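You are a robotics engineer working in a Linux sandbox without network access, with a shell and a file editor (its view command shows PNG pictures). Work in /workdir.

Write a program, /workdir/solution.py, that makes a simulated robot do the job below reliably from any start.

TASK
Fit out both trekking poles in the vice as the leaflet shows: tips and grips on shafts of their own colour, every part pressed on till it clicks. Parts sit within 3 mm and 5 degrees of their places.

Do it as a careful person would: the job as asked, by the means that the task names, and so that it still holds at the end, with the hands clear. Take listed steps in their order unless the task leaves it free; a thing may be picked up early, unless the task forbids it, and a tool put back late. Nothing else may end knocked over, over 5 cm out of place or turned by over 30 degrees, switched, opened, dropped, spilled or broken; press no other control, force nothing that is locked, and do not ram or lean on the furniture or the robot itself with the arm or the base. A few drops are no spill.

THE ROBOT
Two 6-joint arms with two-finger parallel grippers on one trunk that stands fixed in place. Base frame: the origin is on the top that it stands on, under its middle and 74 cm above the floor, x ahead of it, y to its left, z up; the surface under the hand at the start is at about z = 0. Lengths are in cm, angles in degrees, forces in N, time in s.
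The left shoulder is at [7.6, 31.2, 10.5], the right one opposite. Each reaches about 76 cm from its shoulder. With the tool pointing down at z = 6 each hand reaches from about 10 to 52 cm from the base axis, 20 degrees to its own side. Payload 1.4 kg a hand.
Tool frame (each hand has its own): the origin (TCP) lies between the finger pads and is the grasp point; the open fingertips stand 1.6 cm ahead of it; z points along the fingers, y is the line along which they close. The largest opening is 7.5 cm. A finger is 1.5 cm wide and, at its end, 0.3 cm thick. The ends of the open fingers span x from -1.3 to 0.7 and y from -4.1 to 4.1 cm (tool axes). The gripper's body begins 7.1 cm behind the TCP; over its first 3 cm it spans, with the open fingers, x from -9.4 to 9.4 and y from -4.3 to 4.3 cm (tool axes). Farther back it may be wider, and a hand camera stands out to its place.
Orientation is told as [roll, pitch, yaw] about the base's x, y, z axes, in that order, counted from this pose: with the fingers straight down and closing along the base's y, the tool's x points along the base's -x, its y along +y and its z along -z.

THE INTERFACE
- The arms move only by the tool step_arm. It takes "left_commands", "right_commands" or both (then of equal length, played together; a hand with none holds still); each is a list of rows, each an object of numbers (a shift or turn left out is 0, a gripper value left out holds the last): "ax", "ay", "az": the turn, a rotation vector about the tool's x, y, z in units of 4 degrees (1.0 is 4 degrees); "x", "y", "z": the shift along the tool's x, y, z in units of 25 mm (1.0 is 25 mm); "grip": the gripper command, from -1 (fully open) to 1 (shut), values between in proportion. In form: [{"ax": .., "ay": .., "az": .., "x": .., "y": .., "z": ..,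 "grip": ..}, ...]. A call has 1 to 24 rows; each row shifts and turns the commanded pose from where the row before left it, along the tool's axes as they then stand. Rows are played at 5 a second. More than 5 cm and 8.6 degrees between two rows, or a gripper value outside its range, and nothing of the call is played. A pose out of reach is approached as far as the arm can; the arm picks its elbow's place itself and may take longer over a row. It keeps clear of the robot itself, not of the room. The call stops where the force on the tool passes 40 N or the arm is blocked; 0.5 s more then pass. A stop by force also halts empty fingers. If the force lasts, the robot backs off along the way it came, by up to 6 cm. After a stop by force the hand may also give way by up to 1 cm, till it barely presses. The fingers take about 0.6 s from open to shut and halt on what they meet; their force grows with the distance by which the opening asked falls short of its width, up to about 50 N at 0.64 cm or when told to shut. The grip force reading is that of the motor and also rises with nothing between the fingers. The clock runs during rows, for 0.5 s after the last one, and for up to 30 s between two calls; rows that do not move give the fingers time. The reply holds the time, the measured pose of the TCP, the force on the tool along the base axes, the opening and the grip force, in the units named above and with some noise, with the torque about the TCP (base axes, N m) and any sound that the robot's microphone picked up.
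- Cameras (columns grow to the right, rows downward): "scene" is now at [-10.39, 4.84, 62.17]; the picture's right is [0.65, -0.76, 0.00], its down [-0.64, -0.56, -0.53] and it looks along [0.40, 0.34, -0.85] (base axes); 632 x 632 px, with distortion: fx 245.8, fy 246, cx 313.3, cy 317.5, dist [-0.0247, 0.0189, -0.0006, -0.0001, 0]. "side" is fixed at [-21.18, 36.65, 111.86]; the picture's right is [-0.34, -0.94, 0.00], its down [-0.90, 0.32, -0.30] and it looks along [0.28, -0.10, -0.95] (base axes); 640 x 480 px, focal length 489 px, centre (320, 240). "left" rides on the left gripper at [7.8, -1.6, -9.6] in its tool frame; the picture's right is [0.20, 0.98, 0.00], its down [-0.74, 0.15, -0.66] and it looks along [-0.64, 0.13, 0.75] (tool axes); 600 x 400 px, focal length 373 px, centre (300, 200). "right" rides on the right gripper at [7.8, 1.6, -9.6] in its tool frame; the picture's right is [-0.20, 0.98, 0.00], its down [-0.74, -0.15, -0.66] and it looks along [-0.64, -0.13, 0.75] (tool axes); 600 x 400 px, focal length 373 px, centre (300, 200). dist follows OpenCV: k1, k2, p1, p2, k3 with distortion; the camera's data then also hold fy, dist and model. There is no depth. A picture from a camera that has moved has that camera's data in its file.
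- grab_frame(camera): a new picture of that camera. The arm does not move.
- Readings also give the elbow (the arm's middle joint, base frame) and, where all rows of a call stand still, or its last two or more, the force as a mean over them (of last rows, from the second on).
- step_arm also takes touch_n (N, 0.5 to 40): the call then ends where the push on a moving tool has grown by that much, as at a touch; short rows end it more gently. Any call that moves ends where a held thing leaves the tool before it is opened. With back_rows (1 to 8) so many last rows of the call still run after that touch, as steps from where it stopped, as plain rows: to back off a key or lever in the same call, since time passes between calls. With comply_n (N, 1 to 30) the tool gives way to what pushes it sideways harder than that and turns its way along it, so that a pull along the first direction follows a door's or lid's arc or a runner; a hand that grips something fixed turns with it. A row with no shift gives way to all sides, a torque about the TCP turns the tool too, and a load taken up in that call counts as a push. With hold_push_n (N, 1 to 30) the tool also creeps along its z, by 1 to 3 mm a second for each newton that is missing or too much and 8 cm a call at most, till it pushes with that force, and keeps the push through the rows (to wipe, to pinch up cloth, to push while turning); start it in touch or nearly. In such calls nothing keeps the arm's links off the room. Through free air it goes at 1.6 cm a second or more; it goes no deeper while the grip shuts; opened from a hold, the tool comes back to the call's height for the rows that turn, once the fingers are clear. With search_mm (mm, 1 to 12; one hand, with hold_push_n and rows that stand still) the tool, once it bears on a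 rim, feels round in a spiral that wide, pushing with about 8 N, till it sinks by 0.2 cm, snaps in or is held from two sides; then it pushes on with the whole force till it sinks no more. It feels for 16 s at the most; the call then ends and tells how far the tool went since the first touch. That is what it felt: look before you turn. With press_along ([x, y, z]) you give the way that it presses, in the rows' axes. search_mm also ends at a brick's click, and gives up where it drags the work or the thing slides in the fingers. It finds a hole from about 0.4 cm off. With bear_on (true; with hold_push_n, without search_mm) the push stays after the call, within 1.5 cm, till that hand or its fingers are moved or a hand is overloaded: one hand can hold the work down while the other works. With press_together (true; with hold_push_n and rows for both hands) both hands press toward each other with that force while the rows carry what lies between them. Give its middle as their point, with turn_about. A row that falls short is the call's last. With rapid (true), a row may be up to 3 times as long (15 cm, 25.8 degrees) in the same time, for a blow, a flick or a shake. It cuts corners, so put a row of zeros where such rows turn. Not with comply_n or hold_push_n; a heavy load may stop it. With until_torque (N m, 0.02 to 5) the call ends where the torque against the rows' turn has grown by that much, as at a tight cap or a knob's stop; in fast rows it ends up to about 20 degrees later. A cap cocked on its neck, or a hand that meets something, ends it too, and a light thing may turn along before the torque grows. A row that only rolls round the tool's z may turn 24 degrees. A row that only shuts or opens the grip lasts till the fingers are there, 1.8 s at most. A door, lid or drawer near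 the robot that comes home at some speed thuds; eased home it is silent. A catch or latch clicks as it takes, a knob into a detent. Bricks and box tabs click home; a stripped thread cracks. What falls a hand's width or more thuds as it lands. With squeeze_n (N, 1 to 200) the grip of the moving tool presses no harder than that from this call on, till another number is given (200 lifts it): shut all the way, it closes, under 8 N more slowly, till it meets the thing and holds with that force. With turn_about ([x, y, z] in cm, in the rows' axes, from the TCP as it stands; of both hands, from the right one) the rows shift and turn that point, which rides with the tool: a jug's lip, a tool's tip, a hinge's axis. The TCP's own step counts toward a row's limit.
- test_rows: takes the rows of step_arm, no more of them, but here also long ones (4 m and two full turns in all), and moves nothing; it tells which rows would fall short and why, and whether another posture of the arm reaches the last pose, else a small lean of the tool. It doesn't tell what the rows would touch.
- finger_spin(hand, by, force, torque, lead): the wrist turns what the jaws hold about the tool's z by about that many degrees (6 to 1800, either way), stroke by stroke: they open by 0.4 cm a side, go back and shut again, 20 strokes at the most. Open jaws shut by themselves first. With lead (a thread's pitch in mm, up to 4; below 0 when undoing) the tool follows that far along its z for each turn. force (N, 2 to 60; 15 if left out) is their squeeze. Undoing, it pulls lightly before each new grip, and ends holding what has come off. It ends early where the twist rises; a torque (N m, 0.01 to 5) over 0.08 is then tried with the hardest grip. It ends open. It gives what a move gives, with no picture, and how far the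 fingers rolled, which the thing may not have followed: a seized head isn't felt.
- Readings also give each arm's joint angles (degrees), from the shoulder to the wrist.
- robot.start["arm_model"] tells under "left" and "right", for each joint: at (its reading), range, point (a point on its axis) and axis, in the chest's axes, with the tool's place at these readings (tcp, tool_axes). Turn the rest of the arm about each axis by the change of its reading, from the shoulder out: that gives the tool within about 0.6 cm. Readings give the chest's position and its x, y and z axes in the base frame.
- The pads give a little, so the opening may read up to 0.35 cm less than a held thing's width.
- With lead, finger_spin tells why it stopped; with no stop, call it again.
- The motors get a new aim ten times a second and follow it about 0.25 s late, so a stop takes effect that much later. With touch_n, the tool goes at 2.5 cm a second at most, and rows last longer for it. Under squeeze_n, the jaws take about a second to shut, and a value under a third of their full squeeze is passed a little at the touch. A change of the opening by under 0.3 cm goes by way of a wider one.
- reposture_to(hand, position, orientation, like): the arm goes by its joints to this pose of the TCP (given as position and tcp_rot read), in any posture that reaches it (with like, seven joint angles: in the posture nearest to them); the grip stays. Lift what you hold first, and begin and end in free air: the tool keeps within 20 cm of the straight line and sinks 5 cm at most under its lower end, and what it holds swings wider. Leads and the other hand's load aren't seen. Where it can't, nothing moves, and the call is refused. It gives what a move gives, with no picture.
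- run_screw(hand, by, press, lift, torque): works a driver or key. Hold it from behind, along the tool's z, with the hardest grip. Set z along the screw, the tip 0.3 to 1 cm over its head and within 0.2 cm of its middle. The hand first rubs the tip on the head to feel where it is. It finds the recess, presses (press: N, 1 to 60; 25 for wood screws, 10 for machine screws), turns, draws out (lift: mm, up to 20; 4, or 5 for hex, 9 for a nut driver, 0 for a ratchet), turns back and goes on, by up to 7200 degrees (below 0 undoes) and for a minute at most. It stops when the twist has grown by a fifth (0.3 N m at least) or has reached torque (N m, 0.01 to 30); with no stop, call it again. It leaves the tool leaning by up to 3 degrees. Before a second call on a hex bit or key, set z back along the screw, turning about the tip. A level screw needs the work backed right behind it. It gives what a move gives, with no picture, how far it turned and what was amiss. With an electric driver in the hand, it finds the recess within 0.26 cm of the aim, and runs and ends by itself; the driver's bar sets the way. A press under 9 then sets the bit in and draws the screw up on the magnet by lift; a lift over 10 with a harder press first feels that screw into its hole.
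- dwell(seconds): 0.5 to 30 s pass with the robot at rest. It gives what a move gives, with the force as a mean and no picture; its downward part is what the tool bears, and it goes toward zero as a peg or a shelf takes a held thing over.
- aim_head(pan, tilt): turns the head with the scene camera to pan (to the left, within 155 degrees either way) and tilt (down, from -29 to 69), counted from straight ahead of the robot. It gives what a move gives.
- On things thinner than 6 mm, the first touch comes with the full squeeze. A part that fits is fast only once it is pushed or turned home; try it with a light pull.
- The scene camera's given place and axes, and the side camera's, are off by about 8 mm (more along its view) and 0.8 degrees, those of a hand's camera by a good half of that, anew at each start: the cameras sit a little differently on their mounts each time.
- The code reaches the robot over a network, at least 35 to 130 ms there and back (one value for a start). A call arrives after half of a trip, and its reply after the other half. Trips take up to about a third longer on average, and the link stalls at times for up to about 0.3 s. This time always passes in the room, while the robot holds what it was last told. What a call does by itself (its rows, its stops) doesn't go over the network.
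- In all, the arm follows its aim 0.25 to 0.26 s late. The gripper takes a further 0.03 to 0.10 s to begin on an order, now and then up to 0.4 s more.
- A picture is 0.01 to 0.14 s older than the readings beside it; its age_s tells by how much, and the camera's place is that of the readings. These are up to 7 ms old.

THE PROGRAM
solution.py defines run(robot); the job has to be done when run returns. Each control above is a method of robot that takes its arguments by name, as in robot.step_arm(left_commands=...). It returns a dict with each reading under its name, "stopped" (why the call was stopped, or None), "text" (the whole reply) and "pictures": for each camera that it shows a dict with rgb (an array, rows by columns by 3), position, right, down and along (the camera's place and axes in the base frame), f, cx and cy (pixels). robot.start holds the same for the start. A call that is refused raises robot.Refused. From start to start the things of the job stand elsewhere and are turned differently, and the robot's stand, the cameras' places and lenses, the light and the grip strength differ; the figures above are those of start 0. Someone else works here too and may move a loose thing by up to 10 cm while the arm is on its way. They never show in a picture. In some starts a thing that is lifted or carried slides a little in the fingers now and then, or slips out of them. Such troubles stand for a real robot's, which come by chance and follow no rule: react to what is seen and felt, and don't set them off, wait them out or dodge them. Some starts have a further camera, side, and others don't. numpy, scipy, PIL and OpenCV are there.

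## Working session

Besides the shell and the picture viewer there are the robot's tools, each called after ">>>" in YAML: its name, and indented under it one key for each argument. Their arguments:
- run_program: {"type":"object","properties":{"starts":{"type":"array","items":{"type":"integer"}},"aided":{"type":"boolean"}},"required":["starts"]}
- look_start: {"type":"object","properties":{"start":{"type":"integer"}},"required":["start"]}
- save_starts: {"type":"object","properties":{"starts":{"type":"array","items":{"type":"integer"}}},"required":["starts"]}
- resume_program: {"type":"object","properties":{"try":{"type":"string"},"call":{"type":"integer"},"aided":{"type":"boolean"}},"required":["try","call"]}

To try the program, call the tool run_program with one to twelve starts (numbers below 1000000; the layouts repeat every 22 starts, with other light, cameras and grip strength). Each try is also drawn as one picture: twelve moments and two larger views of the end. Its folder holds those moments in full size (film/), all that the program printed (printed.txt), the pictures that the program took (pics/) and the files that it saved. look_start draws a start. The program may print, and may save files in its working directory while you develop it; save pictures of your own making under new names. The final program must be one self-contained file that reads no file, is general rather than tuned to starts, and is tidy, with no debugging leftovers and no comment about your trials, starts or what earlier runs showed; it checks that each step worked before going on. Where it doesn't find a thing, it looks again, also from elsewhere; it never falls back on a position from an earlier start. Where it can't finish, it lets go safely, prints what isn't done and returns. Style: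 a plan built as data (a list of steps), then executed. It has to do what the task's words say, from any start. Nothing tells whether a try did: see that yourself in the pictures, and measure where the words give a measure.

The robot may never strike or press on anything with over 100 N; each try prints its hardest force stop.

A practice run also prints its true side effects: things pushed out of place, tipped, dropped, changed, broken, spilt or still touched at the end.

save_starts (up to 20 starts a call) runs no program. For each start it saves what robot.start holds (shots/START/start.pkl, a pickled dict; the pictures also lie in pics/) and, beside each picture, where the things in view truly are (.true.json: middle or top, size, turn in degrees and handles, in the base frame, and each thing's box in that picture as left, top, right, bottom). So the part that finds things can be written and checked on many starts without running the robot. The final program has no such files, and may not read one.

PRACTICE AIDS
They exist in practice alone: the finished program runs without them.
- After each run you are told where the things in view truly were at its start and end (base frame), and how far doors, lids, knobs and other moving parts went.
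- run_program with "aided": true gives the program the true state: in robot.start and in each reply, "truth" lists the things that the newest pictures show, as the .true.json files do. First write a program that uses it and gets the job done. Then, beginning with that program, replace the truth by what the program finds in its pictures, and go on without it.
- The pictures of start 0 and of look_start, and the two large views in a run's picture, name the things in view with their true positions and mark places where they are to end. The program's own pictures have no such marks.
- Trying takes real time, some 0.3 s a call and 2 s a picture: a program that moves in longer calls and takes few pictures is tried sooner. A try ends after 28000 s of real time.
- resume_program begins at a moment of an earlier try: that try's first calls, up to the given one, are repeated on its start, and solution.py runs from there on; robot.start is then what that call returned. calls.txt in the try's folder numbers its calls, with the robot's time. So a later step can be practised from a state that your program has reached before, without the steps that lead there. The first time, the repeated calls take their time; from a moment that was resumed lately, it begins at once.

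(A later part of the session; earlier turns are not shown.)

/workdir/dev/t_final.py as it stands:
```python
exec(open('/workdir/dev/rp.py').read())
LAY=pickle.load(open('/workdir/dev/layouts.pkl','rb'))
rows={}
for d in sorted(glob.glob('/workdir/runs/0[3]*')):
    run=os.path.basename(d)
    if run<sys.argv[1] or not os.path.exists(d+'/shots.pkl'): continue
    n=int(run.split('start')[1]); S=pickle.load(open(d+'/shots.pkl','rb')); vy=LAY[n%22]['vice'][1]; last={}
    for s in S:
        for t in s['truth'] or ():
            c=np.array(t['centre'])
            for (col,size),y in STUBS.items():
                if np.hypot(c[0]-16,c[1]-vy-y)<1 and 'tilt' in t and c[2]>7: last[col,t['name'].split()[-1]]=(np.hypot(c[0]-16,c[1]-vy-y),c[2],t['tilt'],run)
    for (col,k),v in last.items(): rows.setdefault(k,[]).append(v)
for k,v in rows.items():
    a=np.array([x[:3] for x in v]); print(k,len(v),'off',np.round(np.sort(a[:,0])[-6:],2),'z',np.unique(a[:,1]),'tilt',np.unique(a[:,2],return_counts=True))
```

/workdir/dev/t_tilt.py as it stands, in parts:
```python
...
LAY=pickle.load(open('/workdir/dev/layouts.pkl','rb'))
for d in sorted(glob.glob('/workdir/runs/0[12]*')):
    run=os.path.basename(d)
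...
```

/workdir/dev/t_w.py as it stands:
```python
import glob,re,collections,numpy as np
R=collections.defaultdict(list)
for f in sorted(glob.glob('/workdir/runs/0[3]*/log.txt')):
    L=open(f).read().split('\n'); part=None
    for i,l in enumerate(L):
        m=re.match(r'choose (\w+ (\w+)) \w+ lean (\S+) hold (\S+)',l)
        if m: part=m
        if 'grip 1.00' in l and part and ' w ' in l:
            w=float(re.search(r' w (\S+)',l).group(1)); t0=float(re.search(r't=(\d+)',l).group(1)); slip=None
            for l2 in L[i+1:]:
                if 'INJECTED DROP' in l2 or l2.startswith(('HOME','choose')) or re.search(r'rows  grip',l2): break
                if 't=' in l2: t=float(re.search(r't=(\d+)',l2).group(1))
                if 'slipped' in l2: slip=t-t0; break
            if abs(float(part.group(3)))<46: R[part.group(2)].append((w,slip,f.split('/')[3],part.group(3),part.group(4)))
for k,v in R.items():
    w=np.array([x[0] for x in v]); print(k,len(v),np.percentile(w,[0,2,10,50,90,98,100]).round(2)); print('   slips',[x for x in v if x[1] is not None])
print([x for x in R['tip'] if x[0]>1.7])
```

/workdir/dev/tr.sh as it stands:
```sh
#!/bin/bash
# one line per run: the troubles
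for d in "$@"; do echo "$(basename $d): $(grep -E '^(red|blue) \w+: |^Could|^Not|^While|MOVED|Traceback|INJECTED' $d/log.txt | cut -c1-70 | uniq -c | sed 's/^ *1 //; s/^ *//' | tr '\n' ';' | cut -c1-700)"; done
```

>>> run_program:
  starts: [76,77,78,79,80,81,82,83]
  aided: true

```text
start 76: the program ran to its end; ended at 526 s after 476 calls; force stops 0; side effects: none; picture: runs/030_start76/film.png
truly, at the start (base frame, cm): red pole tip middle [5.0, 45.3, 4.6], turned -62.0 degrees; mud basket middle [7.1, 53.2, 1.8], turned -62.0 degrees; rubber foot middle [1.3, 50.2, 2.8], turned -62.0 degrees; red pole grip middle [10.7, 48.3, 7.0], turned -62.0 degrees; grip cap middle [-1.3, 44.8, 2.0], turned -62.0 degrees; blue pole tip middle [16.6, -7.2, 4.6], turned -68.0 degrees; mud basket middle [24.0, -10.7, 1.8], turned -68.0 degrees; rubber foot middle [18.0, -13.2, 2.8], turned -68.0 degrees; blue pole grip middle [22.7, -4.8, 7.0], turned -68.0 degrees; grip cap middle [12.2, -11.7, 2.0], turned -68.0 degrees; leaflet middle [37.2, 33.8, 13.3], turned -83.0 degrees; left peg board middle [4.5, 48.4, 1.3], turned -62.0 degrees; right peg board middle [18.7, -9.6, 1.3], turned -68.0 degrees
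truly, at the end (base frame, cm): red pole tip middle [16.0, 36.5, 9.4], turned -51.0 degrees; mud basket middle [16.0, 36.5, 7.8], turned -97.0 degrees; rubber foot middle [15.9, 36.5, 12.4], turned -107.0 degrees; red pole grip middle [16.0, 27.5, 10.5], turned -99.0 degrees; grip cap middle [16.0, 27.5, 16.5], turned 135.0 degrees; blue pole tip middle [16.1, 18.4, 9.4], turned -8.0 degrees; mud basket middle [16.0, 18.5, 7.8], turned -87.0 degrees; rubber foot middle [16.1, 18.4, 12.4], turned -65.0 degrees; blue pole grip middle [16.0, 9.5, 10.5], turned -68.0 degrees; grip cap middle [16.0, 9.5, 16.5], turned -51.0 degrees; leaflet middle [37.2, 33.8, 13.3], turned -83.0 degrees; left peg board middle [4.5, 48.4, 1.3], turned -62.0 degrees; right peg board middle [18.7, -9.6, 1.3], turned -68.0 degrees

start 77: the program ran to its end; ended at 487 s after 420 calls; force stops 0; side effects: none; picture: runs/030_start77/film.png
truly, at the start (base frame, cm): red pole tip middle [6.8, 50.8, 4.6], turned -61.0 degrees; mud basket middle [8.6, 58.7, 1.8], turned -61.0 degrees; rubber foot middle [2.9, 55.5, 2.8], turned -61.0 degrees; red pole grip middle [12.4, 54.0, 7.0], turned -61.0 degrees; grip cap middle [0.5, 50.1, 2.0], turned -61.0 degrees; blue pole tip middle [16.4, -5.3, 4.6], turned -93.0 degrees; mud basket middle [21.5, -11.6, 1.8], turned -93.0 degrees; rubber foot middle [15.0, -11.3, 2.8], turned -93.0 degrees; blue pole grip middle [22.8, -5.7, 7.0], turned -93.0 degrees; grip cap middle [10.4, -7.5, 2.0], turned -93.0 degrees; leaflet middle [43.6, 13.2, 13.3], turned -89.0 degrees; right peg board middle [17.2, -8.4, 1.3], turned -93.0 degrees; left peg board middle [6.1, 53.9, 1.3], turned -61.0 degrees
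truly, at the end (base frame, cm): red pole tip middle [16.0, 36.5, 9.5], turned 176.0 degrees; mud basket middle [16.0, 36.5, 7.9], turned -109.0 degrees; rubber foot middle [16.1, 36.6, 12.5], turned -121.0 degrees; red pole grip middle [16.0, 27.5, 10.5], turned -127.0 degrees; grip cap middle [16.0, 27.5, 16.5], turned -158.0 degrees; blue pole tip middle [16.0, 18.4, 9.4], turned -5.0 degrees; mud basket middle [16.0, 18.5, 7.9], turned -86.0 degrees; rubber foot middle [16.1, 18.4, 12.5], turned -61.0 degrees; blue pole grip middle [16.0, 9.5, 10.5], turned -92.0 degrees; grip cap middle [16.0, 9.5, 16.5], turned -74.0 degrees; left peg board middle [6.2, 53.9, 1.3], turned -61.0 degrees; right peg board middle [17.2, -8.4, 1.3], turned -93.0 degrees; leaflet middle [43.6, 13.2, 13.3], turned -89.0 degrees

start 78: the program ran to its end; ended at 491 s after 420 calls; force stops 0; side effects: none; picture: runs/030_start78/film.png
truly, at the start (base frame, cm): red pole tip middle [8.7, 52.9, 4.6], turned -71.0 degrees; mud basket middle [12.0, 60.4, 1.8], turned -71.0 degrees; rubber foot middle [5.8, 58.3, 2.8], turned -71.0 degrees; red pole grip middle [14.8, 55.0, 7.0], turned -71.0 degrees; grip cap middle [2.4, 53.4, 2.0], turned -71.0 degrees; blue pole tip middle [15.3, -8.0, 4.6], turned -89.0 degrees; mud basket middle [20.8, -14.0, 1.8], turned -89.0 degrees; rubber foot middle [14.3, -14.0, 2.8], turned -89.0 degrees; blue pole grip middle [21.8, -7.9, 7.0], turned -89.0 degrees; grip cap middle [9.5, -10.6, 2.0], turned -89.0 degrees; leaflet middle [40.8, 21.5, 13.3], turned -105.0 degrees; right peg board middle [16.3, -11.0, 1.3], turned -89.0 degrees; left peg board middle [8.6, 56.1, 1.3], turned -71.0 degrees
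truly, at the end (base frame, cm): red pole tip middle [16.1, 36.5, 9.4], turned 175.0 degrees; mud basket middle [16.0, 36.5, 7.8], turned -88.0 degrees; rubber foot middle [16.1, 36.6, 12.4], turned -128.0 degrees; red pole grip middle [16.0, 27.5, 10.5], turned -127.0 degrees; grip cap middle [16.0, 27.5, 16.5], turned 177.0 degrees; blue pole tip middle [16.0, 18.4, 9.4], turned -5.0 degrees; mud basket middle [16.0, 18.5, 7.8], turned -74.0 degrees; rubber foot middle [16.1, 18.4, 12.4], turned -65.0 degrees; blue pole grip middle [16.0, 9.5, 10.5], turned -135.0 degrees; grip cap middle [16.0, 9.5, 16.5], turned -47.0 degrees; left peg board middle [8.6, 56.1, 1.3], turned -71.0 degrees; leaflet middle [40.8, 21.5, 13.3], turned -105.0 degrees; right peg board middle [16.3, -11.0, 1.3], turned -89.0 degrees

start 79: the program ran to its end; ended at 490 s after 415 calls; force stops 0; side effects: none; picture: runs/030_start79/film.png
truly, at the start (base frame, cm): red pole tip middle [8.7, 49.3, 4.6], turned -72.0 degrees; mud basket middle [12.1, 56.7, 1.8], turned -72.0 degrees; rubber foot middle [5.9, 54.7, 2.8], turned -72.0 degrees; red pole grip middle [14.9, 51.3, 7.0], turned -72.0 degrees; grip cap middle [2.4, 49.9, 2.0], turned -72.0 degrees; blue pole tip middle [18.7, -5.8, 4.6], turned -98.0 degrees; mud basket middle [23.3, -12.6, 1.8], turned -98.0 degrees; rubber foot middle [16.9, -11.6, 2.8], turned -98.0 degrees; blue pole grip middle [25.2, -6.8, 7.0], turned -98.0 degrees; grip cap middle [12.6, -7.5, 2.0], turned -98.0 degrees; leaflet middle [43.6, 35.7, 13.3], turned -105.0 degrees; right peg board middle [19.3, -8.9, 1.3], turned -98.0 degrees; left peg board middle [8.8, 52.5, 1.3], turned -72.0 degrees
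truly, at the end (base frame, cm): red pole tip middle [16.0, 36.5, 9.4], turned 174.0 degrees; mud basket middle [16.0, 36.5, 7.8], turned -83.0 degrees; rubber foot middle [16.0, 36.5, 12.4], turned -137.0 degrees; red pole grip middle [16.0, 27.5, 10.5], turned -127.0 degrees; grip cap middle [16.0, 27.5, 16.5], turned 144.0 degrees; blue pole tip middle [16.0, 18.4, 9.4], turned -8.0 degrees; mud basket middle [16.0, 18.5, 7.8], turned -81.0 degrees; rubber foot middle [16.1, 18.3, 12.4], turned -73.0 degrees; blue pole grip middle [16.0, 9.5, 10.5], turned -100.0 degrees; grip cap middle [16.0, 9.5, 16.5], turned -82.0 degrees; left peg board middle [8.8, 52.5, 1.3], turned -72.0 degrees; leaflet middle [43.6, 35.7, 13.3], turned -105.0 degrees; right peg board middle [19.3, -8.9, 1.3], turned -98.0 degrees

start 80: the program ran to its end; ended at 492 s after 429 calls; force stops 0; side effects: none; picture: runs/030_start80/film.png
truly, at the start (base frame, cm): red pole tip middle [17.6, 0.1, 4.6], turned -72.0 degrees; mud basket middle [21.0, 7.5, 1.8], turned -72.0 degrees; rubber foot middle [14.8, 5.5, 2.8], turned -72.0 degrees; red pole grip middle [23.8, 2.1, 7.0], turned -72.0 degrees; grip cap middle [11.3, 0.7, 2.0], turned -72.0 degrees; blue pole tip middle [3.4, -54.4, 4.6], turned -94.0 degrees; mud basket middle [8.4, -60.9, 1.8], turned -94.0 degrees; rubber foot middle [1.9, -60.4, 2.8], turned -94.0 degrees; blue pole grip middle [9.9, -54.9, 7.0], turned -94.0 degrees; grip cap middle [-2.6, -56.5, 2.0], turned -94.0 degrees; leaflet middle [42.3, -37.6, 13.3], turned -106.0 degrees; left peg board middle [17.6, 3.2, 1.3], turned -72.0 degrees; right peg board middle [4.2, -57.5, 1.3], turned -94.0 degrees
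truly, at the end (base frame, cm): red pole tip middle [16.0, -13.5, 9.4], turned -167.0 degrees; mud basket middle [16.0, -13.5, 7.8], turned -89.0 degrees; rubber foot middle [16.1, -13.4, 12.4], turned -90.0 degrees; red pole grip middle [16.0, -22.5, 10.5], turned -97.0 degrees; grip cap middle [16.0, -22.5, 16.5], turned -130.0 degrees; blue pole tip middle [15.9, -31.5, 9.4], turned 12.0 degrees; mud basket middle [16.0, -31.5, 7.8], turned -18.0 degrees; rubber foot middle [15.9, -31.5, 12.4], turned -35.0 degrees; blue pole grip middle [16.0, -40.5, 10.5], turned -60.0 degrees; grip cap middle [16.0, -40.5, 16.5], turned -37.0 degrees; leaflet middle [42.3, -37.6, 13.3], turned -106.0 degrees; left peg board middle [17.6, 3.2, 1.3], turned -72.0 degrees; right peg board middle [4.2, -57.5, 1.3], turned -94.0 degrees

start 81: the program ran to its end; ended at 638 s after 478 calls; force stops 0; side effects: none; picture: runs/030_start81/film.png
truly, at the start (base frame, cm): red pole tip middle [21.7, 13.8, 4.6], turned -98.0 degrees; mud basket middle [28.0, 19.0, 1.8], turned -98.0 degrees; rubber foot middle [21.5, 19.9, 2.8], turned -98.0 degrees; red pole grip middle [28.1, 13.0, 7.0], turned -98.0 degrees; grip cap middle [16.3, 17.1, 2.0], turned -98.0 degrees; blue pole tip middle [3.1, -46.5, 4.6], turned -81.0 degrees; mud basket middle [9.4, -51.5, 1.8], turned -81.0 degrees; rubber foot middle [3.0, -52.5, 2.8], turned -81.0 degrees; blue pole grip middle [9.5, -45.5, 7.0], turned -81.0 degrees; grip cap middle [-2.3, -49.8, 2.0], turned -81.0 degrees; leaflet middle [39.0, -28.0, 13.3], turned -81.0 degrees; left peg board middle [23.1, 16.7, 1.3], turned -98.0 degrees; right peg board middle [4.5, -49.3, 1.3], turned -81.0 degrees
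truly, at the end (base frame, cm): red pole tip middle [16.0, -3.4, 9.5], turned -22.0 degrees; mud basket middle [16.0, -3.5, 7.9], turned 130.0 degrees; rubber foot middle [16.0, -3.4, 12.5], turned -161.0 degrees; red pole grip middle [16.0, -12.5, 10.5], turned -100.0 degrees; grip cap middle [16.0, -12.5, 16.5], turned -114.0 degrees; blue pole tip middle [16.0, -21.5, 9.4], turned 167.0 degrees; mud basket middle [16.0, -21.5, 7.8], turned 7.0 degrees; rubber foot middle [16.1, -21.4, 12.4], turned 25.0 degrees; blue pole grip middle [16.0, -30.5, 10.5], turned -4.0 degrees; grip cap middle [16.0, -30.5, 16.5], turned 52.0 degrees; leaflet middle [39.0, -28.0, 13.3], turned -81.0 degrees; left peg board middle [23.1, 16.7, 1.3], turned -98.0 degrees; right peg board middle [4.6, -49.3, 1.3], turned -81.0 degrees

start 82: the program ran to its end; ended at 512 s after 432 calls; force stops 0; side effects: none; picture: runs/030_start82/film.png
truly, at the start (base frame, cm): red pole tip middle [13.5, 8.1, 4.6], turned -87.0 degrees; mud basket middle [18.7, 14.3, 1.8], turned -87.0 degrees; rubber foot middle [12.2, 14.0, 2.8], turned -87.0 degrees; red pole grip middle [20.0, 8.4, 7.0], turned -87.0 degrees; grip cap middle [7.6, 10.3, 2.0], turned -87.0 degrees; blue pole tip middle [4.6, -45.7, 4.6], turned -106.0 degrees; mud basket middle [8.2, -53.0, 1.8], turned -106.0 degrees; rubber foot middle [1.9, -51.1, 2.8], turned -106.0 degrees; blue pole grip middle [10.8, -47.5, 7.0], turned -106.0 degrees; grip cap middle [-1.7, -46.4, 2.0], turned -106.0 degrees; leaflet middle [40.1, -8.1, 13.3], turned -87.0 degrees; left peg board middle [14.3, 11.1, 1.3], turned -87.0 degrees; right peg board middle [4.7, -48.8, 1.3], turned -106.0 degrees
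truly, at the end (base frame, cm): red pole tip middle [16.0, -3.5, 9.4], turned -20.0 degrees; mud basket middle [16.0, -3.5, 7.8], turned -85.0 degrees; rubber foot middle [16.0, -3.4, 12.4], turned -94.0 degrees; red pole grip middle [16.0, -12.5, 10.5], turned -84.0 degrees; grip cap middle [16.0, -12.5, 16.5], turned -123.0 degrees; blue pole tip middle [16.1, -21.5, 9.5], turned 74.0 degrees; mud basket middle [16.0, -21.5, 7.9], turned 1.0 degrees; rubber foot middle [16.1, -21.4, 12.5], turned 109.0 degrees; blue pole grip middle [16.0, -30.5, 10.5], turned -51.0 degrees; grip cap middle [16.0, -30.5, 16.5], turned 38.0 degrees; leaflet middle [40.1, -8.1, 13.3], turned -87.0 degrees; right peg board middle [4.7, -48.8, 1.3], turned -106.0 degrees; left peg board middle [14.3, 11.1, 1.3], turned -87.0 degrees

start 83: the program ran to its end; ended at 455 s after 394 calls; force stops 0; side effects: none; picture: runs/030_start83/film.png
truly, at the start (base frame, cm): red pole tip middle [14.3, 10.8, 4.6], turned -100.0 degrees; mud basket middle [20.8, 15.8, 1.8], turned -100.0 degrees; rubber foot middle [14.4, 16.9, 2.8], turned -100.0 degrees; red pole grip middle [20.7, 9.7, 7.0], turned -100.0 degrees; grip cap middle [9.1, 14.3, 2.0], turned -100.0 degrees; blue pole tip middle [9.7, -47.4, 4.6], turned -94.0 degrees; mud basket middle [14.8, -53.8, 1.8], turned -94.0 degrees; rubber foot middle [8.3, -53.4, 2.8], turned -94.0 degrees; blue pole grip middle [16.2, -47.9, 7.0], turned -94.0 degrees; grip cap middle [3.7, -49.5, 2.0], turned -94.0 degrees; leaflet middle [39.5, -21.1, 13.3], turned -83.0 degrees; right peg board middle [10.5, -50.5, 1.3], turned -94.0 degrees; left peg board middle [15.8, 13.6, 1.3], turned -100.0 degrees
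truly, at the end (base frame, cm): red pole tip middle [16.0, -3.5, 9.4], turned -165.0 degrees; mud basket middle [16.0, -3.5, 7.8], turned -103.0 degrees; rubber foot middle [16.0, -3.5, 12.4], turned -96.0 degrees; red pole grip middle [16.0, -12.5, 10.5], turned -137.0 degrees; grip cap middle [16.0, -12.5, 16.5], turned -133.0 degrees; blue pole tip middle [16.0, -21.5, 9.4], turned 75.0 degrees; mud basket middle [16.0, -21.5, 7.8], turned 3.0 degrees; rubber foot middle [16.1, -21.5, 12.4], turned 25.0 degrees; blue pole grip middle [16.0, -30.5, 10.5], turned -65.0 degrees; grip cap middle [16.0, -30.5, 16.5], turned 26.0 degrees; leaflet middle [39.5, -21.1, 13.3], turned -83.0 degrees; left peg board middle [15.9, 13.6, 1.3], turned -100.0 degrees; right peg board middle [10.5, -50.5, 1.3], turned -94.0 degrees
```

```bash
cd /workdir; export OMP_NUM_THREADS=1; dev/tr.sh runs/030* | cut -c1-400; sed -i 's#runs/0\[12\]\*#runs/0[3]*#' dev/t_w.py dev/t_final.py; python3 dev/t_w.py; python3 dev/t_final.py 030
```

```text
030_start76: blue basket: a pose is out of reach;red foot: the red cap has been moved;
030_start77: red cap: it has slipped out of the fingers;red cap: the arm was stopped: stopped in row 2 (left hand): the held t;
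030_start78: 
030_start79: 
030_start80: blue cap: it has slipped out of the fingers;
030_start81: red basket: the red foot has been moved;2 red foot: it is not where it should be;red foot: a pose is out of reach;
030_start82: blue foot: the blue foot has been moved;
030_start83: 
tip 16 [1.47 1.47 1.47 1.5  1.52 1.53 1.54]
   slips []
basket 16 [4.75 4.75 4.75 4.84 4.94 4.96 4.97]
   slips []
foot 16 [2.38 2.39 2.4  2.42 2.44 2.45 2.45]
   slips []
grip 16 [2.98 2.98 3.   3.03 3.04 3.05 3.05]
   slips []
cap 20 [3.42 3.42 3.45 3.46 3.48 3.5  3.51]
   slips [(3.46, 5.0, '030_start77', '30', '1.9'), (3.46, 5.0, '030_start80', '25', '1.9')]
[]
tip 16 off [0.1  0.1  0.1  0.1  0.1  0.14] z [9.4 9.5] tilt (array([0., 1., 2.]), array([ 1, 13,  2]))
basket 16 off [0. 0. 0. 0. 0. 0.] z [7.8 7.9] tilt (array([0., 1., 2.]), array([ 1, 13,  2]))
foot 16 off [0.14 0.14 0.14 0.14 0.14 0.22] z [12.4 12.5] tilt (array([0., 1., 2.]), array([ 1, 13,  2]))
grip 16 off [0. 0. 0. 0. 0. 0.] z [10.5] tilt (array([0.]), array([16]))
cap 16 off [0. 0. 0. 0. 0. 0.] z [16.5] tilt (array([0.]), array([16]))
```

```bash
cd /workdir && ls && ls src runs | head -120 && wc src/*.py
```

```text
dev
pics
runs
shots
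solution.py
src
start0
runs:
002_start1
004_start1
005_start1
006_start16
006_start2
006_start7
006_start8
007_start0
008_start0
009_start0
010_start0
011_start2
012_start0
012_start1
012_start14
012_start3
013_start10
013_start11
013_start13
013_start15
013_start16
013_start17
013_start18
013_start20
013_start4
013_start5
013_start6
013_start9
014_start10
014_start15
014_start20
014_start9
015_start12
015_start15
015_start19
015_start21
016_start24
016_start30
016_start37
016_start43
017_start25
017_start27
017_start30
017_start36
017_start38
017_start40
018_start25
018_start30
018_start44
018_start49
019_start15
019_start20
019_start25
019_start49
020_start14
020_start15
020_start20
020_start25
021_start22
021_start23
021_start26
021_start28
021_start29
021_start42
022_start29
022_start31
022_start32
022_start33
022_start34
022_start35
022_start39
022_start41
023_start45
023_start46
023_start58
023_start64
024_start45
024_start58
025_start47
025_start48
025_start50
025_start51
025_start52
025_start53
026_start54
026_start55
026_start56
026_start57
026_start59
026_start60
026_start61
026_start62
027_start55
027_start56
027_start59
027_start61
027_start63
027_start65
028_start66
028_start67
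028_start68
028_start69
028_start70
028_start71
029_start70
029_start72
029_start73
029_start74
029_start75
029_start76
030_start76
030_start77
030_start78
030_start79
030_start80
030_start81
030_start82
030_start83

  186   951  6746 src/p1_geometry.py
  128   977  7176 src/p2_solids.py
  108   795  6092 src/p3_bench.py
  229  1788 13072 src/p4_pictures.py
  183  1156  9652 src/p5_belief.py
  123   916  7608 src/p5b_stray.py
  236  1420 12409 src/p6_arm.py
  642  4026 34333 src/p7_job.py
 1835 12029 97088 total
```

```bash
cd /workdir && cat src/p*.py > solution.py && python3 dev/lint.py solution.py | grep -v shadows; awk 'length>120' solution.py | wc -l; cat src/p1_geometry.py src/p2_solids.py src/p3_bench.py
```

```text
0
"""Fits out the two trekking poles in the vice.

The readings of the arms are too coarse for a press fit, so each picture of a hand camera is matched
against a solid model of the bench. A Kalman filter keeps what the pictures tell: the errors of the
arms, where the vice and the boards stand, and how a part sits in the fingers. A part that has slipped
out, or that cannot be fitted as it is held, is stood up on the table and taken anew.

Lengths are in cm and angles in degrees; rotation vectors are in radians.
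"""
import contextlib
import functools
import heapq
import itertools
import math
from dataclasses import dataclass

import cv2
import numpy as np
from scipy.spatial import ConvexHull, cKDTree


class Trouble(Exception):
    """A step has not worked."""


# ---------------------------------------------------------------- poses, as 4 x 4 matrices

DOWN = np.diag([-1.0, 1.0, -1.0, 1.0])
UP = np.array([0.0, 0.0, 1.0])


def shift(x=0.0, y=0.0, z=0.0):
    T = np.eye(4)
    T[:3, 3] = x, y, z
    return T


def turn(axis, angle):
    i, j = {'x': (1, 2), 'y': (2, 0), 'z': (0, 1)}[axis]
    T = np.eye(4)
    T[i, i] = T[j, j] = math.cos(math.radians(angle))
    T[j, i] = math.sin(math.radians(angle))
    T[i, j] = -T[j, i]
    return T


def standing(x, y, yaw):
    return shift(x, y) @ turn('z', yaw)


def pointing(position, yaw, lean):
    """A tool pose with the fingers down, their tips leaning out toward yaw."""
    return shift(*position) @ turn('z', yaw) @ turn('y', -lean) @ DOWN


def inverse(T):
    U = np.eye(4)
    U[:3, :3] = T[:3, :3].T
    U[:3, 3] = -T[:3, 3] @ T[:3, :3]
    return U


def nudge(T, step):
    """T, shifted by step[:3] and turned about its own origin by step[3:]."""
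    U = np.eye(4)
    U[:3, :3] = cv2.Rodrigues(np.array(step[3:], float))[0] @ T[:3, :3]
    U[:3, 3] = T[:3, 3] + step[:3]
    return U


def between(A, B):
    """The step that nudges A onto B."""
    R = B[:3, :3] @ A[:3, :3].T
    axis = np.array([R[2, 1] - R[1, 2], R[0, 2] - R[2, 0], R[1, 0] - R[0, 1]])
    size = math.sqrt(axis @ axis) + 1e-15
    return np.concatenate([B[:3, 3] - A[:3, 3], axis * math.atan2(size, np.trace(R) - 1) / size])


def apart(A, B):
    """The distance and the angle between two poses."""
    step = between(A, B)
    return np.linalg.norm(step[:3]), math.degrees(np.linalg.norm(step[3:]))


def moved(T, points):
    return np.asarray(points, float) @ T[:3, :3].T + T[:3, 3]


def lowest(T, points):
    return moved(T, points)[:, 2].min()


def unit(v):
    return v / (np.linalg.norm(v, axis=-1, keepdims=True) + 1e-12)


def bearing(v):
    return math.degrees(math.atan2(v[1], v[0]))


def wrapped(angle):
    return (angle + 180) % 360 - 180


def respun(T, yaw, roll):
    """T, spun about its own z so that its y lies across the bearing yaw, and then by roll."""
    return T @ turn('z', bearing(turn('z', yaw)[:3, 1] @ T[:3, :3]) - 90 + roll)


def tilt_of(T, yaw):
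    """How far the z of T is tilted from upright toward the bearing yaw."""
    return math.degrees(math.atan2(T[:3, 2] @ turn('z', yaw)[:3, 0], T[2, 2]))


def grid(*axes):
    return np.array(list(itertools.product(*axes)), float)


def plane(xs, ys, z):
    """Points on a level, as an array of xs by ys by 3."""
    return np.stack(np.meshgrid(xs, ys, [z], indexing='ij'), -1)[:, :, 0]


def spread(x, y, z, roll, pitch, yaw):
    """Standard deviations of a pose."""
    return np.r_[x, y, z, np.radians([roll, pitch, yaw])]


# ---------------------------------------------------------------- the arm's joints

class Linkage:
    """The nominal kinematics of one arm."""

    LIMITS = np.array([[-148, 173], [-88, 118], [18, 175], [-88, 88], [2, 178], [-118, 118]], float)
    HOME = np.array([0, 25, 72.5, 82.5, 90, 0], float)
    SHOULDER, UPPER, FORE, DROP, HAND = (2.0, 0, 10.5), 26.4, (24.5, 0, 6.0), 7.4, (4.4, 0, 16.63)

    def __init__(self, side):
        self.sign = 1 if side == 'left' else -1
        self.base = np.array([6.0, 30.0 * self.sign, 0.0])

    def links(self, q):
        """The frames of the column, the upper arm, the forearm, the wrist and the tool."""
        column = shift(*self.base) @ turn('z', -self.sign * q[0])
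        upper = column @ shift(*self.SHOULDER) @ turn('y', q[1])
        fore = upper @ shift(z=self.UPPER) @ turn('y', q[2] - 90)
        wrist = fore @ shift(*self.FORE) @ turn('y', q[3] - 90)
        hand = wrist @ shift(z=-self.DROP) @ turn('x', self.sign * (q[4] - 90)) @ turn('z', self.sign * q[5])
        return [column, upper, fore, wrist, hand @ DOWN @ shift(*self.HAND)]

    def joints(self, T):
        """The joint angles for a tool pose; where the arm is too short, the elbow is past its end."""
        wrist = moved(T, np.negative(self.HAND)) - self.base
        swing = bearing(wrist)
        M = turn('z', -swing) @ T @ DOWN
        pitch = math.atan2(M[0, 2], M[2, 2])
        out = math.hypot(wrist[0], wrist[1]) - self.SHOULDER[0] + self.DROP * math.sin(pitch)
        high = wrist[2] - self.SHOULDER[2] + self.DROP * math.cos(pitch)
        span = math.hypot(out, high)
        cos = (self.UPPER ** 2 + span ** 2 - np.dot(self.FORE, self.FORE)) / (2 * self.UPPER * span)
        upper = math.atan2(out, high) - math.acos(np.clip(cos, -1, 1))
        fore = math.atan2(out - self.UPPER * math.sin(upper), high - self.UPPER * math.cos(upper))
        fore += math.atan2(self.FORE[2], self.FORE[0])
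        wag = math.asin(np.clip(-M[1, 2], -1, 1))
        return np.degrees([-self.sign * math.radians(swing), upper, fore - upper, pitch + math.pi - fore,
                           math.pi / 2 + self.sign * wag, self.sign * math.atan2(M[1, 0], M[1, 1])])

    def leeway(self, q):
        """How far the joints are from their ends."""
        return -99 if q is None else min((q - self.LIMITS[:, 0]).min(), (self.LIMITS[:, 1] - q).min())

    def play(self, q, errors):
        """How far the real joints are from their readings: errors[:6] are offsets, errors[6:9] tell the sag."""
        upper, fore, wrist = np.radians(np.cumsum(q[1:4] - (0, 90, 90)))
        moments = [0.3 * self.UPPER * math.sin(upper),
                   0.2 * (self.FORE[0] * math.cos(fore) + self.FORE[2] * math.sin(fore)),
                   -1.67 * math.sin(wrist)]
        return errors[:6] + np.array([0, *errors[6:9] * np.cumsum(moments[::-1])[::-1], 0, 0])

    def stand(self, errors):
        """How the readings as a whole are askew: errors[9:11] tilt them, errors[11:] shift them."""
        return shift(*self.base + errors[11:]) @ turn('x', errors[9]) @ turn('y', errors[10]) @ shift(*-self.base)

    def bent(self, q, errors):
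        """The real pose of the tool."""
        return self.stand(errors) @ self.links(q + self.play(q, errors))[-1]


# ---------------------------------------------------------------- solids

# The colours of things beside that of the table; the paper outshines the rest, as it faces the light.
PAINTS = {'table': (228, 196, 146), 'board': (138, 93, 60), 'vice': (107, 113, 117), 'paper': (300, 281, 250),
          'red': (200, 42, 30), 'blue': (42, 82, 145), 'steel': (225, 212, 190), 'black': (42, 40, 37),
          'grey': (92, 90, 84), 'robot': (80, 71, 60), 'hollow': (20, 19, 17)}
PAINT = {name: i for i, name in enumerate(PAINTS)}
RGB = np.array(list(PAINTS.values()), float)


class Turned:
    """A solid of revolution about z, from knots (radius, height[, paint of the band that follows])."""

    def __init__(self, paint, *knots):
        self.knots = np.array([k[:2] for k in knots], float)
        self.coat, self.paint = paint, np.array([PAINT[k[2] if len(k) > 2 else paint] for k in knots[:-1]])
        step = np.diff(self.knots, axis=0)
        self.length = np.hypot(*step.T)
        self.normal = np.c_[step[:, 1], -step[:, 0]] / self.length[:, None]
        self.top = self.knots[:, 1].max()
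        self.middle = np.array([0, 0, self.top / 2])
        self.bound = np.hypot(self.knots[:, 0], self.knots[:, 1] - self.top / 2).max()
        rings = np.concatenate([np.linspace(a, b, math.ceil(n / 1.2), endpoint=False)
                                for a, b, n in zip(self.knots, self.knots[1:], self.length)])
        self.cloud = np.array([(r * math.cos(a), r * math.sin(a), z)
                               for r, z in rings for a in np.arange(0, 2 * math.pi, 1 / max(r, 0.7))])

    def resting(self, spot, yaw, tilt):
        """The pose tilted toward yaw in which the solid rests on a spot, with its middle right above."""
        T = turn('z', yaw) @ turn('y', tilt) @ shift(*-self.middle)
        bottom = ((self.knots[:, 1] - self.top / 2) * T[2, 2] - self.knots[:, 0] * abs(T[2, 0])).min()
        return shift(*spot - bottom * UP) @ T

    def width(self, height):
        """The greatest width within a finger's breadth of a height."""
        return 2 * np.hypot(*self.cloud[np.abs(self.cloud[:, 2] - height) < 1.3, :2].T).max()

    def hit(self, eye, rays):
        """Distance, paint and normal where rays from the eye first meet the solid."""
        (r0, z0), (dr, dz) = self.knots[:-1].T, np.diff(self.knots, axis=0).T
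        flat = np.abs(dz) < 1e-4
        slope = dr / np.where(flat, 1, dz)
        at_eye, rate = r0 + slope * (eye[2] - z0), slope * rays[:, 2:]
        a = (rays[:, :2] ** 2).sum(1)[:, None] - rate ** 2
        b = (rays[:, :2] @ eye[:2])[:, None] - at_eye * rate
        c = eye[:2] @ eye[:2] - at_eye ** 2
        with np.errstate(invalid='ignore', divide='ignore'):
            t = np.where(flat, (z0 - eye[2]) / rays[:, 2:], (-b - np.sign(dz) * np.sqrt(b * b - a * c)) / a)
            r = np.hypot(eye[0] + t * rays[:, :1], eye[1] + t * rays[:, 1:2])
            share = np.where(flat, (r - r0) / dr, (eye[2] + t * rays[:, 2:] - z0) / dz)
            t = np.where((share >= 0) & (share <= 1) & (t > 0), t, np.inf)
        band, t = t.argmin(1), t.min(1)
        out = unit(eye[:2] + np.where(np.isfinite(t), t, 0)[:, None] * rays[:, :2])
        return t, self.paint[band], np.c_[out * self.normal[band, :1], self.normal[band, 1]]

    def edges(self, eye, gap):
        """Points and tangents of the outline, the creases and the borders of paints, as the eye sees them."""
        away, facing = math.hypot(eye[0], eye[1]) + 1e-9, math.atan2(eye[1], eye[0])
        with np.errstate(invalid='ignore', divide='ignore'):
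            cos = (self.normal * (self.knots[:-1] - [0, eye[2]])).sum(1) / (self.normal[:, 0] * away)
        found = []
        for i in np.flatnonzero(np.abs(cos) < 1):
            n = max(1, round(self.length[i] / gap))
            found += [(i + (k + 0.5) / n, facing + sign * math.acos(cos[i]), 1) for k in range(n) for sign in (-1, 1)]
        for i in range(1, len(self.knots) - 1):
            (r, z), below, above = self.knots[i], self.normal[i - 1], self.normal[i]
            n = max(8, round(2 * math.pi * r / gap))
            angles = 2 * math.pi * (np.arange(n) + 0.5) / n
            view = np.c_[away * np.cos(angles) - r, np.full(n, eye[2] - z)]
            lower, upper = view @ below > 0, view @ above > 0
            seen = (lower != upper) & (below[0] * above[1] > below[1] * above[0])
            if self.paint[i] != self.paint[i - 1] or below @ above < 0.3:
                seen |= lower & upper
            found += [(i, facing + angle, 0) for angle in angles[seen]]
        place, angle, upright = np.array(found).T
        i = place.astype(int)
        step = self.knots[i + 1] - self.knots[i]
        r, z = (self.knots[i] + (place - i)[:, None] * step).T
        c, s = np.cos(angle), np.sin(angle)
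        along = np.where(upright[:, None], np.c_[step[:, 0] * c, step[:, 0] * s, step[:, 1]], np.c_[-s, c, 0 * c])
        return np.c_[r * c, r * s, z], unit(along)


class Block:
    """A convex solid, from its corners."""

    def __init__(self, paint, corners):
        self.corners, self.paint = np.array(corners, float), PAINT[paint]
        hull = ConvexHull(self.corners)
        self.planes = hull.equations
        self.faces = np.unique(self.planes.round(5), axis=0)
        low, high = self.corners.min(0), self.corners.max(0)
        self.middle = (low + high) / 2
        self.bound = np.linalg.norm(self.corners - self.middle, axis=1).max()
        self.ridges = [(*self.corners[np.delete(hull.simplices[f], j)], f, g)
                       for f, near in enumerate(hull.neighbors) for j, g in enumerate(near)
                       if f < g and self.planes[f, :3] @ self.planes[g, :3] < 0.99999]
        cloud = grid(*(np.linspace(a, b, math.ceil((b - a) / 2) + 1) for a, b in zip(low, high)))
        outer = np.any([self.gap(cloud + step) > 0.3 for step in 2 * np.r_[np.eye(3), -np.eye(3)[:2]]], 0)
        self.cloud = cloud[(self.gap(cloud) < 0.3) & outer]

    def gap(self, points):
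        """How far points lie outside, at least."""
        return (self.faces[:, :3] @ points.T + self.faces[:, 3:]).max(0)

    def hit(self, eye, rays):
        rate = rays @ self.planes[:, :3].T
        t = -(self.planes[:, :3] @ eye + self.planes[:, 3]) / np.where(rate == 0, 1e-12, rate)
        enter = np.where(rate < 0, t, -np.inf)
        near, far = enter.max(1), np.where(rate >= 0, t, np.inf).min(1)
        return (np.where((near < far) & (near > 0), near, np.inf), np.full(len(rays), self.paint),
                self.planes[enter.argmax(1), :3])

    def edges(self, eye, gap):
        front = self.planes[:, :3] @ eye + self.planes[:, 3] > 0
        points, along = [], []
        for a, b, f, g in self.ridges:
            if front[f] != front[g] or (front[f] and self.planes[f, :3] @ self.planes[g, :3] < 0.3):
                n = max(1, round(np.linalg.norm(b - a) / gap / 2))
                points.append(a + np.outer((np.arange(n) + 0.5) / n, b - a))
                along.append(np.tile(unit(b - a), (n, 1)))
        return np.concatenate(points), np.concatenate(along)


def box(paint, xs, ys, zs):
    return Block(paint, grid(xs, ys, zs))


# ---------------------------------------------------------------- what stands on the bench

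@dataclass
class Thing:
    shape: object
    frame: str
    at: np.ndarray


COLOURS = ('red', 'blue')
VICE_TOP, BOARD_TOP = 3.2, 1.0
# In the frame of the vice: the table (x0, x1, y0, y1), and points on the walls behind it and at its left end.
TABLE = (-24, 42, -66, 66)
WALLS = np.r_[grid((43,), np.arange(-69, 70, 4), np.arange(4, 42, 4)),
              grid(np.arange(-30, 43, 4), (68,), np.arange(4, 54, 4))]
STUBS = {('red', 'thin'): 13.5, ('red', 'thick'): 4.5, ('blue', 'thin'): -4.5, ('blue', 'thick'): -13.5}
PEGS = {'tip': (-1, -3), 'basket': (4.5, 3), 'foot': (-2, 3), 'grip': (5.5, -3), 'cap': (-6.8, -0.5)}


def part_shapes(colour):
    return {
        'tip': Turned(colour, (0, 0), (1.13, 0), (1.13, 1.11), (0.8, 1.11), (0.8, 2.74), (0.52, 4.67),
                      (0.49, 6.59), (0.22, 6.59, 'black'), (0.22, 7.16, 'black'), (0, 7.16)),
        'basket': Turned('black', (0.82, 0), (1.25, 0), (1.25, 0.2), (2.51, 0.84), (2.52, 1.22), (1.25, 0.7),
                         (1.25, 1.6), (0.82, 1.6), (0.82, 0)),
        'foot': Turned('grey', (0, 2, 'hollow'), (0.55, 2, 'hollow'), (0.55, 0), (0.92, 0), (1.11, 2.19), (1.27, 2.39),
                       (1.27, 3.32), (1.09, 3.61), (0, 3.61)),
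        'grip': Turned(colour, (0, 0), (1.7, 0), (1.83, 0.22), (1.8, 0.66), (1.46, 1.8), (1.5, 3.41), (1.59, 5.93),
                       (1.54, 7.49), (1.4, 9.44), (1.65, 10.99), (0.79, 10.99), (0.79, 11.78), (0.65, 11.9), (0, 11.9)),
        'cap': Turned('black', (0, 1.1, 'hollow'), (0.85, 1.1, 'hollow'), (0.85, 0), (1.65, 0), (1.77, 0.24),
                      (1.78, 1.18), (1.56, 1.6), (1.02, 1.86), (0, 2.01))}


def stub_shape(colour, r):
    return Turned(colour, (0, 0), (r + 0.4, 0), (r + 0.4, 0.2), (r, 0.2), (r, 2.57, 'steel'), (r, 4.16, 'steel'),
                  (r - 0.13, 4.31, 'steel'), (0, 4.31))


def peg_place(colour, kind):
    x, y = PEGS[kind]
    return shift(x, y if colour == 'red' else -y, BOARD_TOP)


def bench():
    """All things by name, each in the frame that carries it."""
    leaflet = Block('paper', [(x + back, y, z) for x, z in ((-9.65, 0.25), (4.9, 26.5))
                              for back in (0, 0.3) for y in (-21, 21)])
    # The arms keep off a tent that covers the sheet and its prop.
    leaflet.cloud = np.concatenate([np.linspace((x, y, 0), (4.5, y, 28), 18)
                                    for x in (-10.8, 9.7) for y in range(-22, 23, 2)])
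    neck = Turned('robot', (0, 0), (4.8, 0), (4.8, 5), (3, 7.5), (3, 10.6), (0, 10.6))
    mast = Turned('robot', (0, 0), (2.2, 0), (2.2, 40), (0, 40))
    things = {'vice bar': Thing(box('vice', (-2.37, 2.37), (-17.95, 17.95), (0, VICE_TOP)), 'vice', shift()),
              'leaflet stand': Thing(leaflet, 'leaflet', shift()),
              'neck': Thing(neck, 'base', shift()),
              'mast': Thing(mast, 'base', shift(z=10) @ turn('y', -14))}
    for end in (1, -1):
        tab = box('vice', (-1.18, 1.18), (17.95 * end, 20.15 * end), (0, 0.45))
        things[f'vice tab {end}'] = Thing(tab, 'vice', shift())
    for (colour, size), y in STUBS.items():
        stub = stub_shape(colour, 0.59 if size == 'thin' else 0.89)
        things[f'{colour} {size} stub'] = Thing(stub, 'vice', shift(0, y, VICE_TOP))
    for colour in COLOURS:
        things[f'{colour} board'] = Thing(box('board', (-9.44, 9.44), (-6.42, 6.42), (0, BOARD_TOP)), colour, shift())
        for kind, shape in part_shapes(colour).items():
            things[f'{colour} {kind}'] = Thing(shape, colour, peg_place(colour, kind))
    return things


class Body:
    """The solids of one arm."""

    # sections of a finger: z, front x, back x, inner y, outer y
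    FINGER = [(1.58, 0.69, -0.53, 0, 0.28), (-1.03, 0.67, -2.76, 0.065, 0.755), (-4.35, 0.7, -5.84, 0.305, 2.11),
              (-6.2, 0.9, -8.7, 0.4, 2.3)]

    def __init__(self, sign):
        self.fingers = []
        for way in (1, -1):
            rings = [[(x, way * y, s[0]) for x in s[1:3] for y in s[3:]] for s in self.FINGER]
            self.fingers += [(Block('robot', a + b), way) for a, b in zip(rings, rings[1:])]
        self.rail = box('robot', (-9.4, 0.95), (-4.3, 4.3), (-10, -6.2))
        stalk = np.r_[grid((-1.5,), (-0.5, 0.5), (-14, -13)), grid((8,), (-0.5, 0.5), (-11, -10)) - (0, 1.7 * sign, 0)]
        self.hand = [self.rail, box('robot', (-7.4, -1.4), (-3, 3), (-20, -10)), Block('robot', stalk),
                     box('robot', (6.9, 10.1), (-1.4 - 1.75 * sign, 1.4 - 1.75 * sign), (-12.1, -8.9))]
        self.column = Turned('robot', (0, 0), (4.1, 0), (4.1, 14), (0, 14))
        upper = np.r_[grid((-1.2, 1.2), (-3.4, 3.4), (-3, 29.4)), grid((-3, 3), (-3.4, 3.4), (-1.2, 27.6))]
        self.links = {'upper': Block('robot', upper), 'fore': box('robot', (-3.3, 27.5), (-4, 4), (1.5, 9)),
                      'wrist': box('robot', (3, 9.3), (-3, 3), (-10.4, -4.4))}
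        self.plate = box('robot', (2.5, 9.5), np.add((-9.8, 9.8), 30 * sign), (0, 0.6))
        self.socket = box('robot', (3, 9), np.add((-6.7, 6.7), 30 * sign), (0, 6))
        # points on what the hand may meet of its own arm, by link
        self.own = {'base': np.r_[self.socket.cloud, self.plate.cloud], 'column': self.column.cloud,
                    'upper': grid((0.5,), np.linspace(-4, 4, 5), np.arange(0, 25, 1.5))}
        self.corners = np.concatenate([block.corners for block in self.hand])
        self.tips = grid(self.FINGER[0][1:3], (0,), self.FINGER[0][:1])

    def finger_solids(self, tool, opening):
        return [(block, tool @ shift(y=way * opening / 2)) for block, way in self.fingers]

    def solids(self, links, opening):
        """All of the arm, fingers first, as (shape, pose)."""
        parts = {'base': [self.plate, self.socket], 'column': [self.column], 'tool': self.hand,
                 **{name: [block] for name, block in self.links.items()}}
        rigid = [(shape, links[name]) for name in parts for shape in parts[name]]
        return self.finger_solids(links['tool'], opening) + rigid
```

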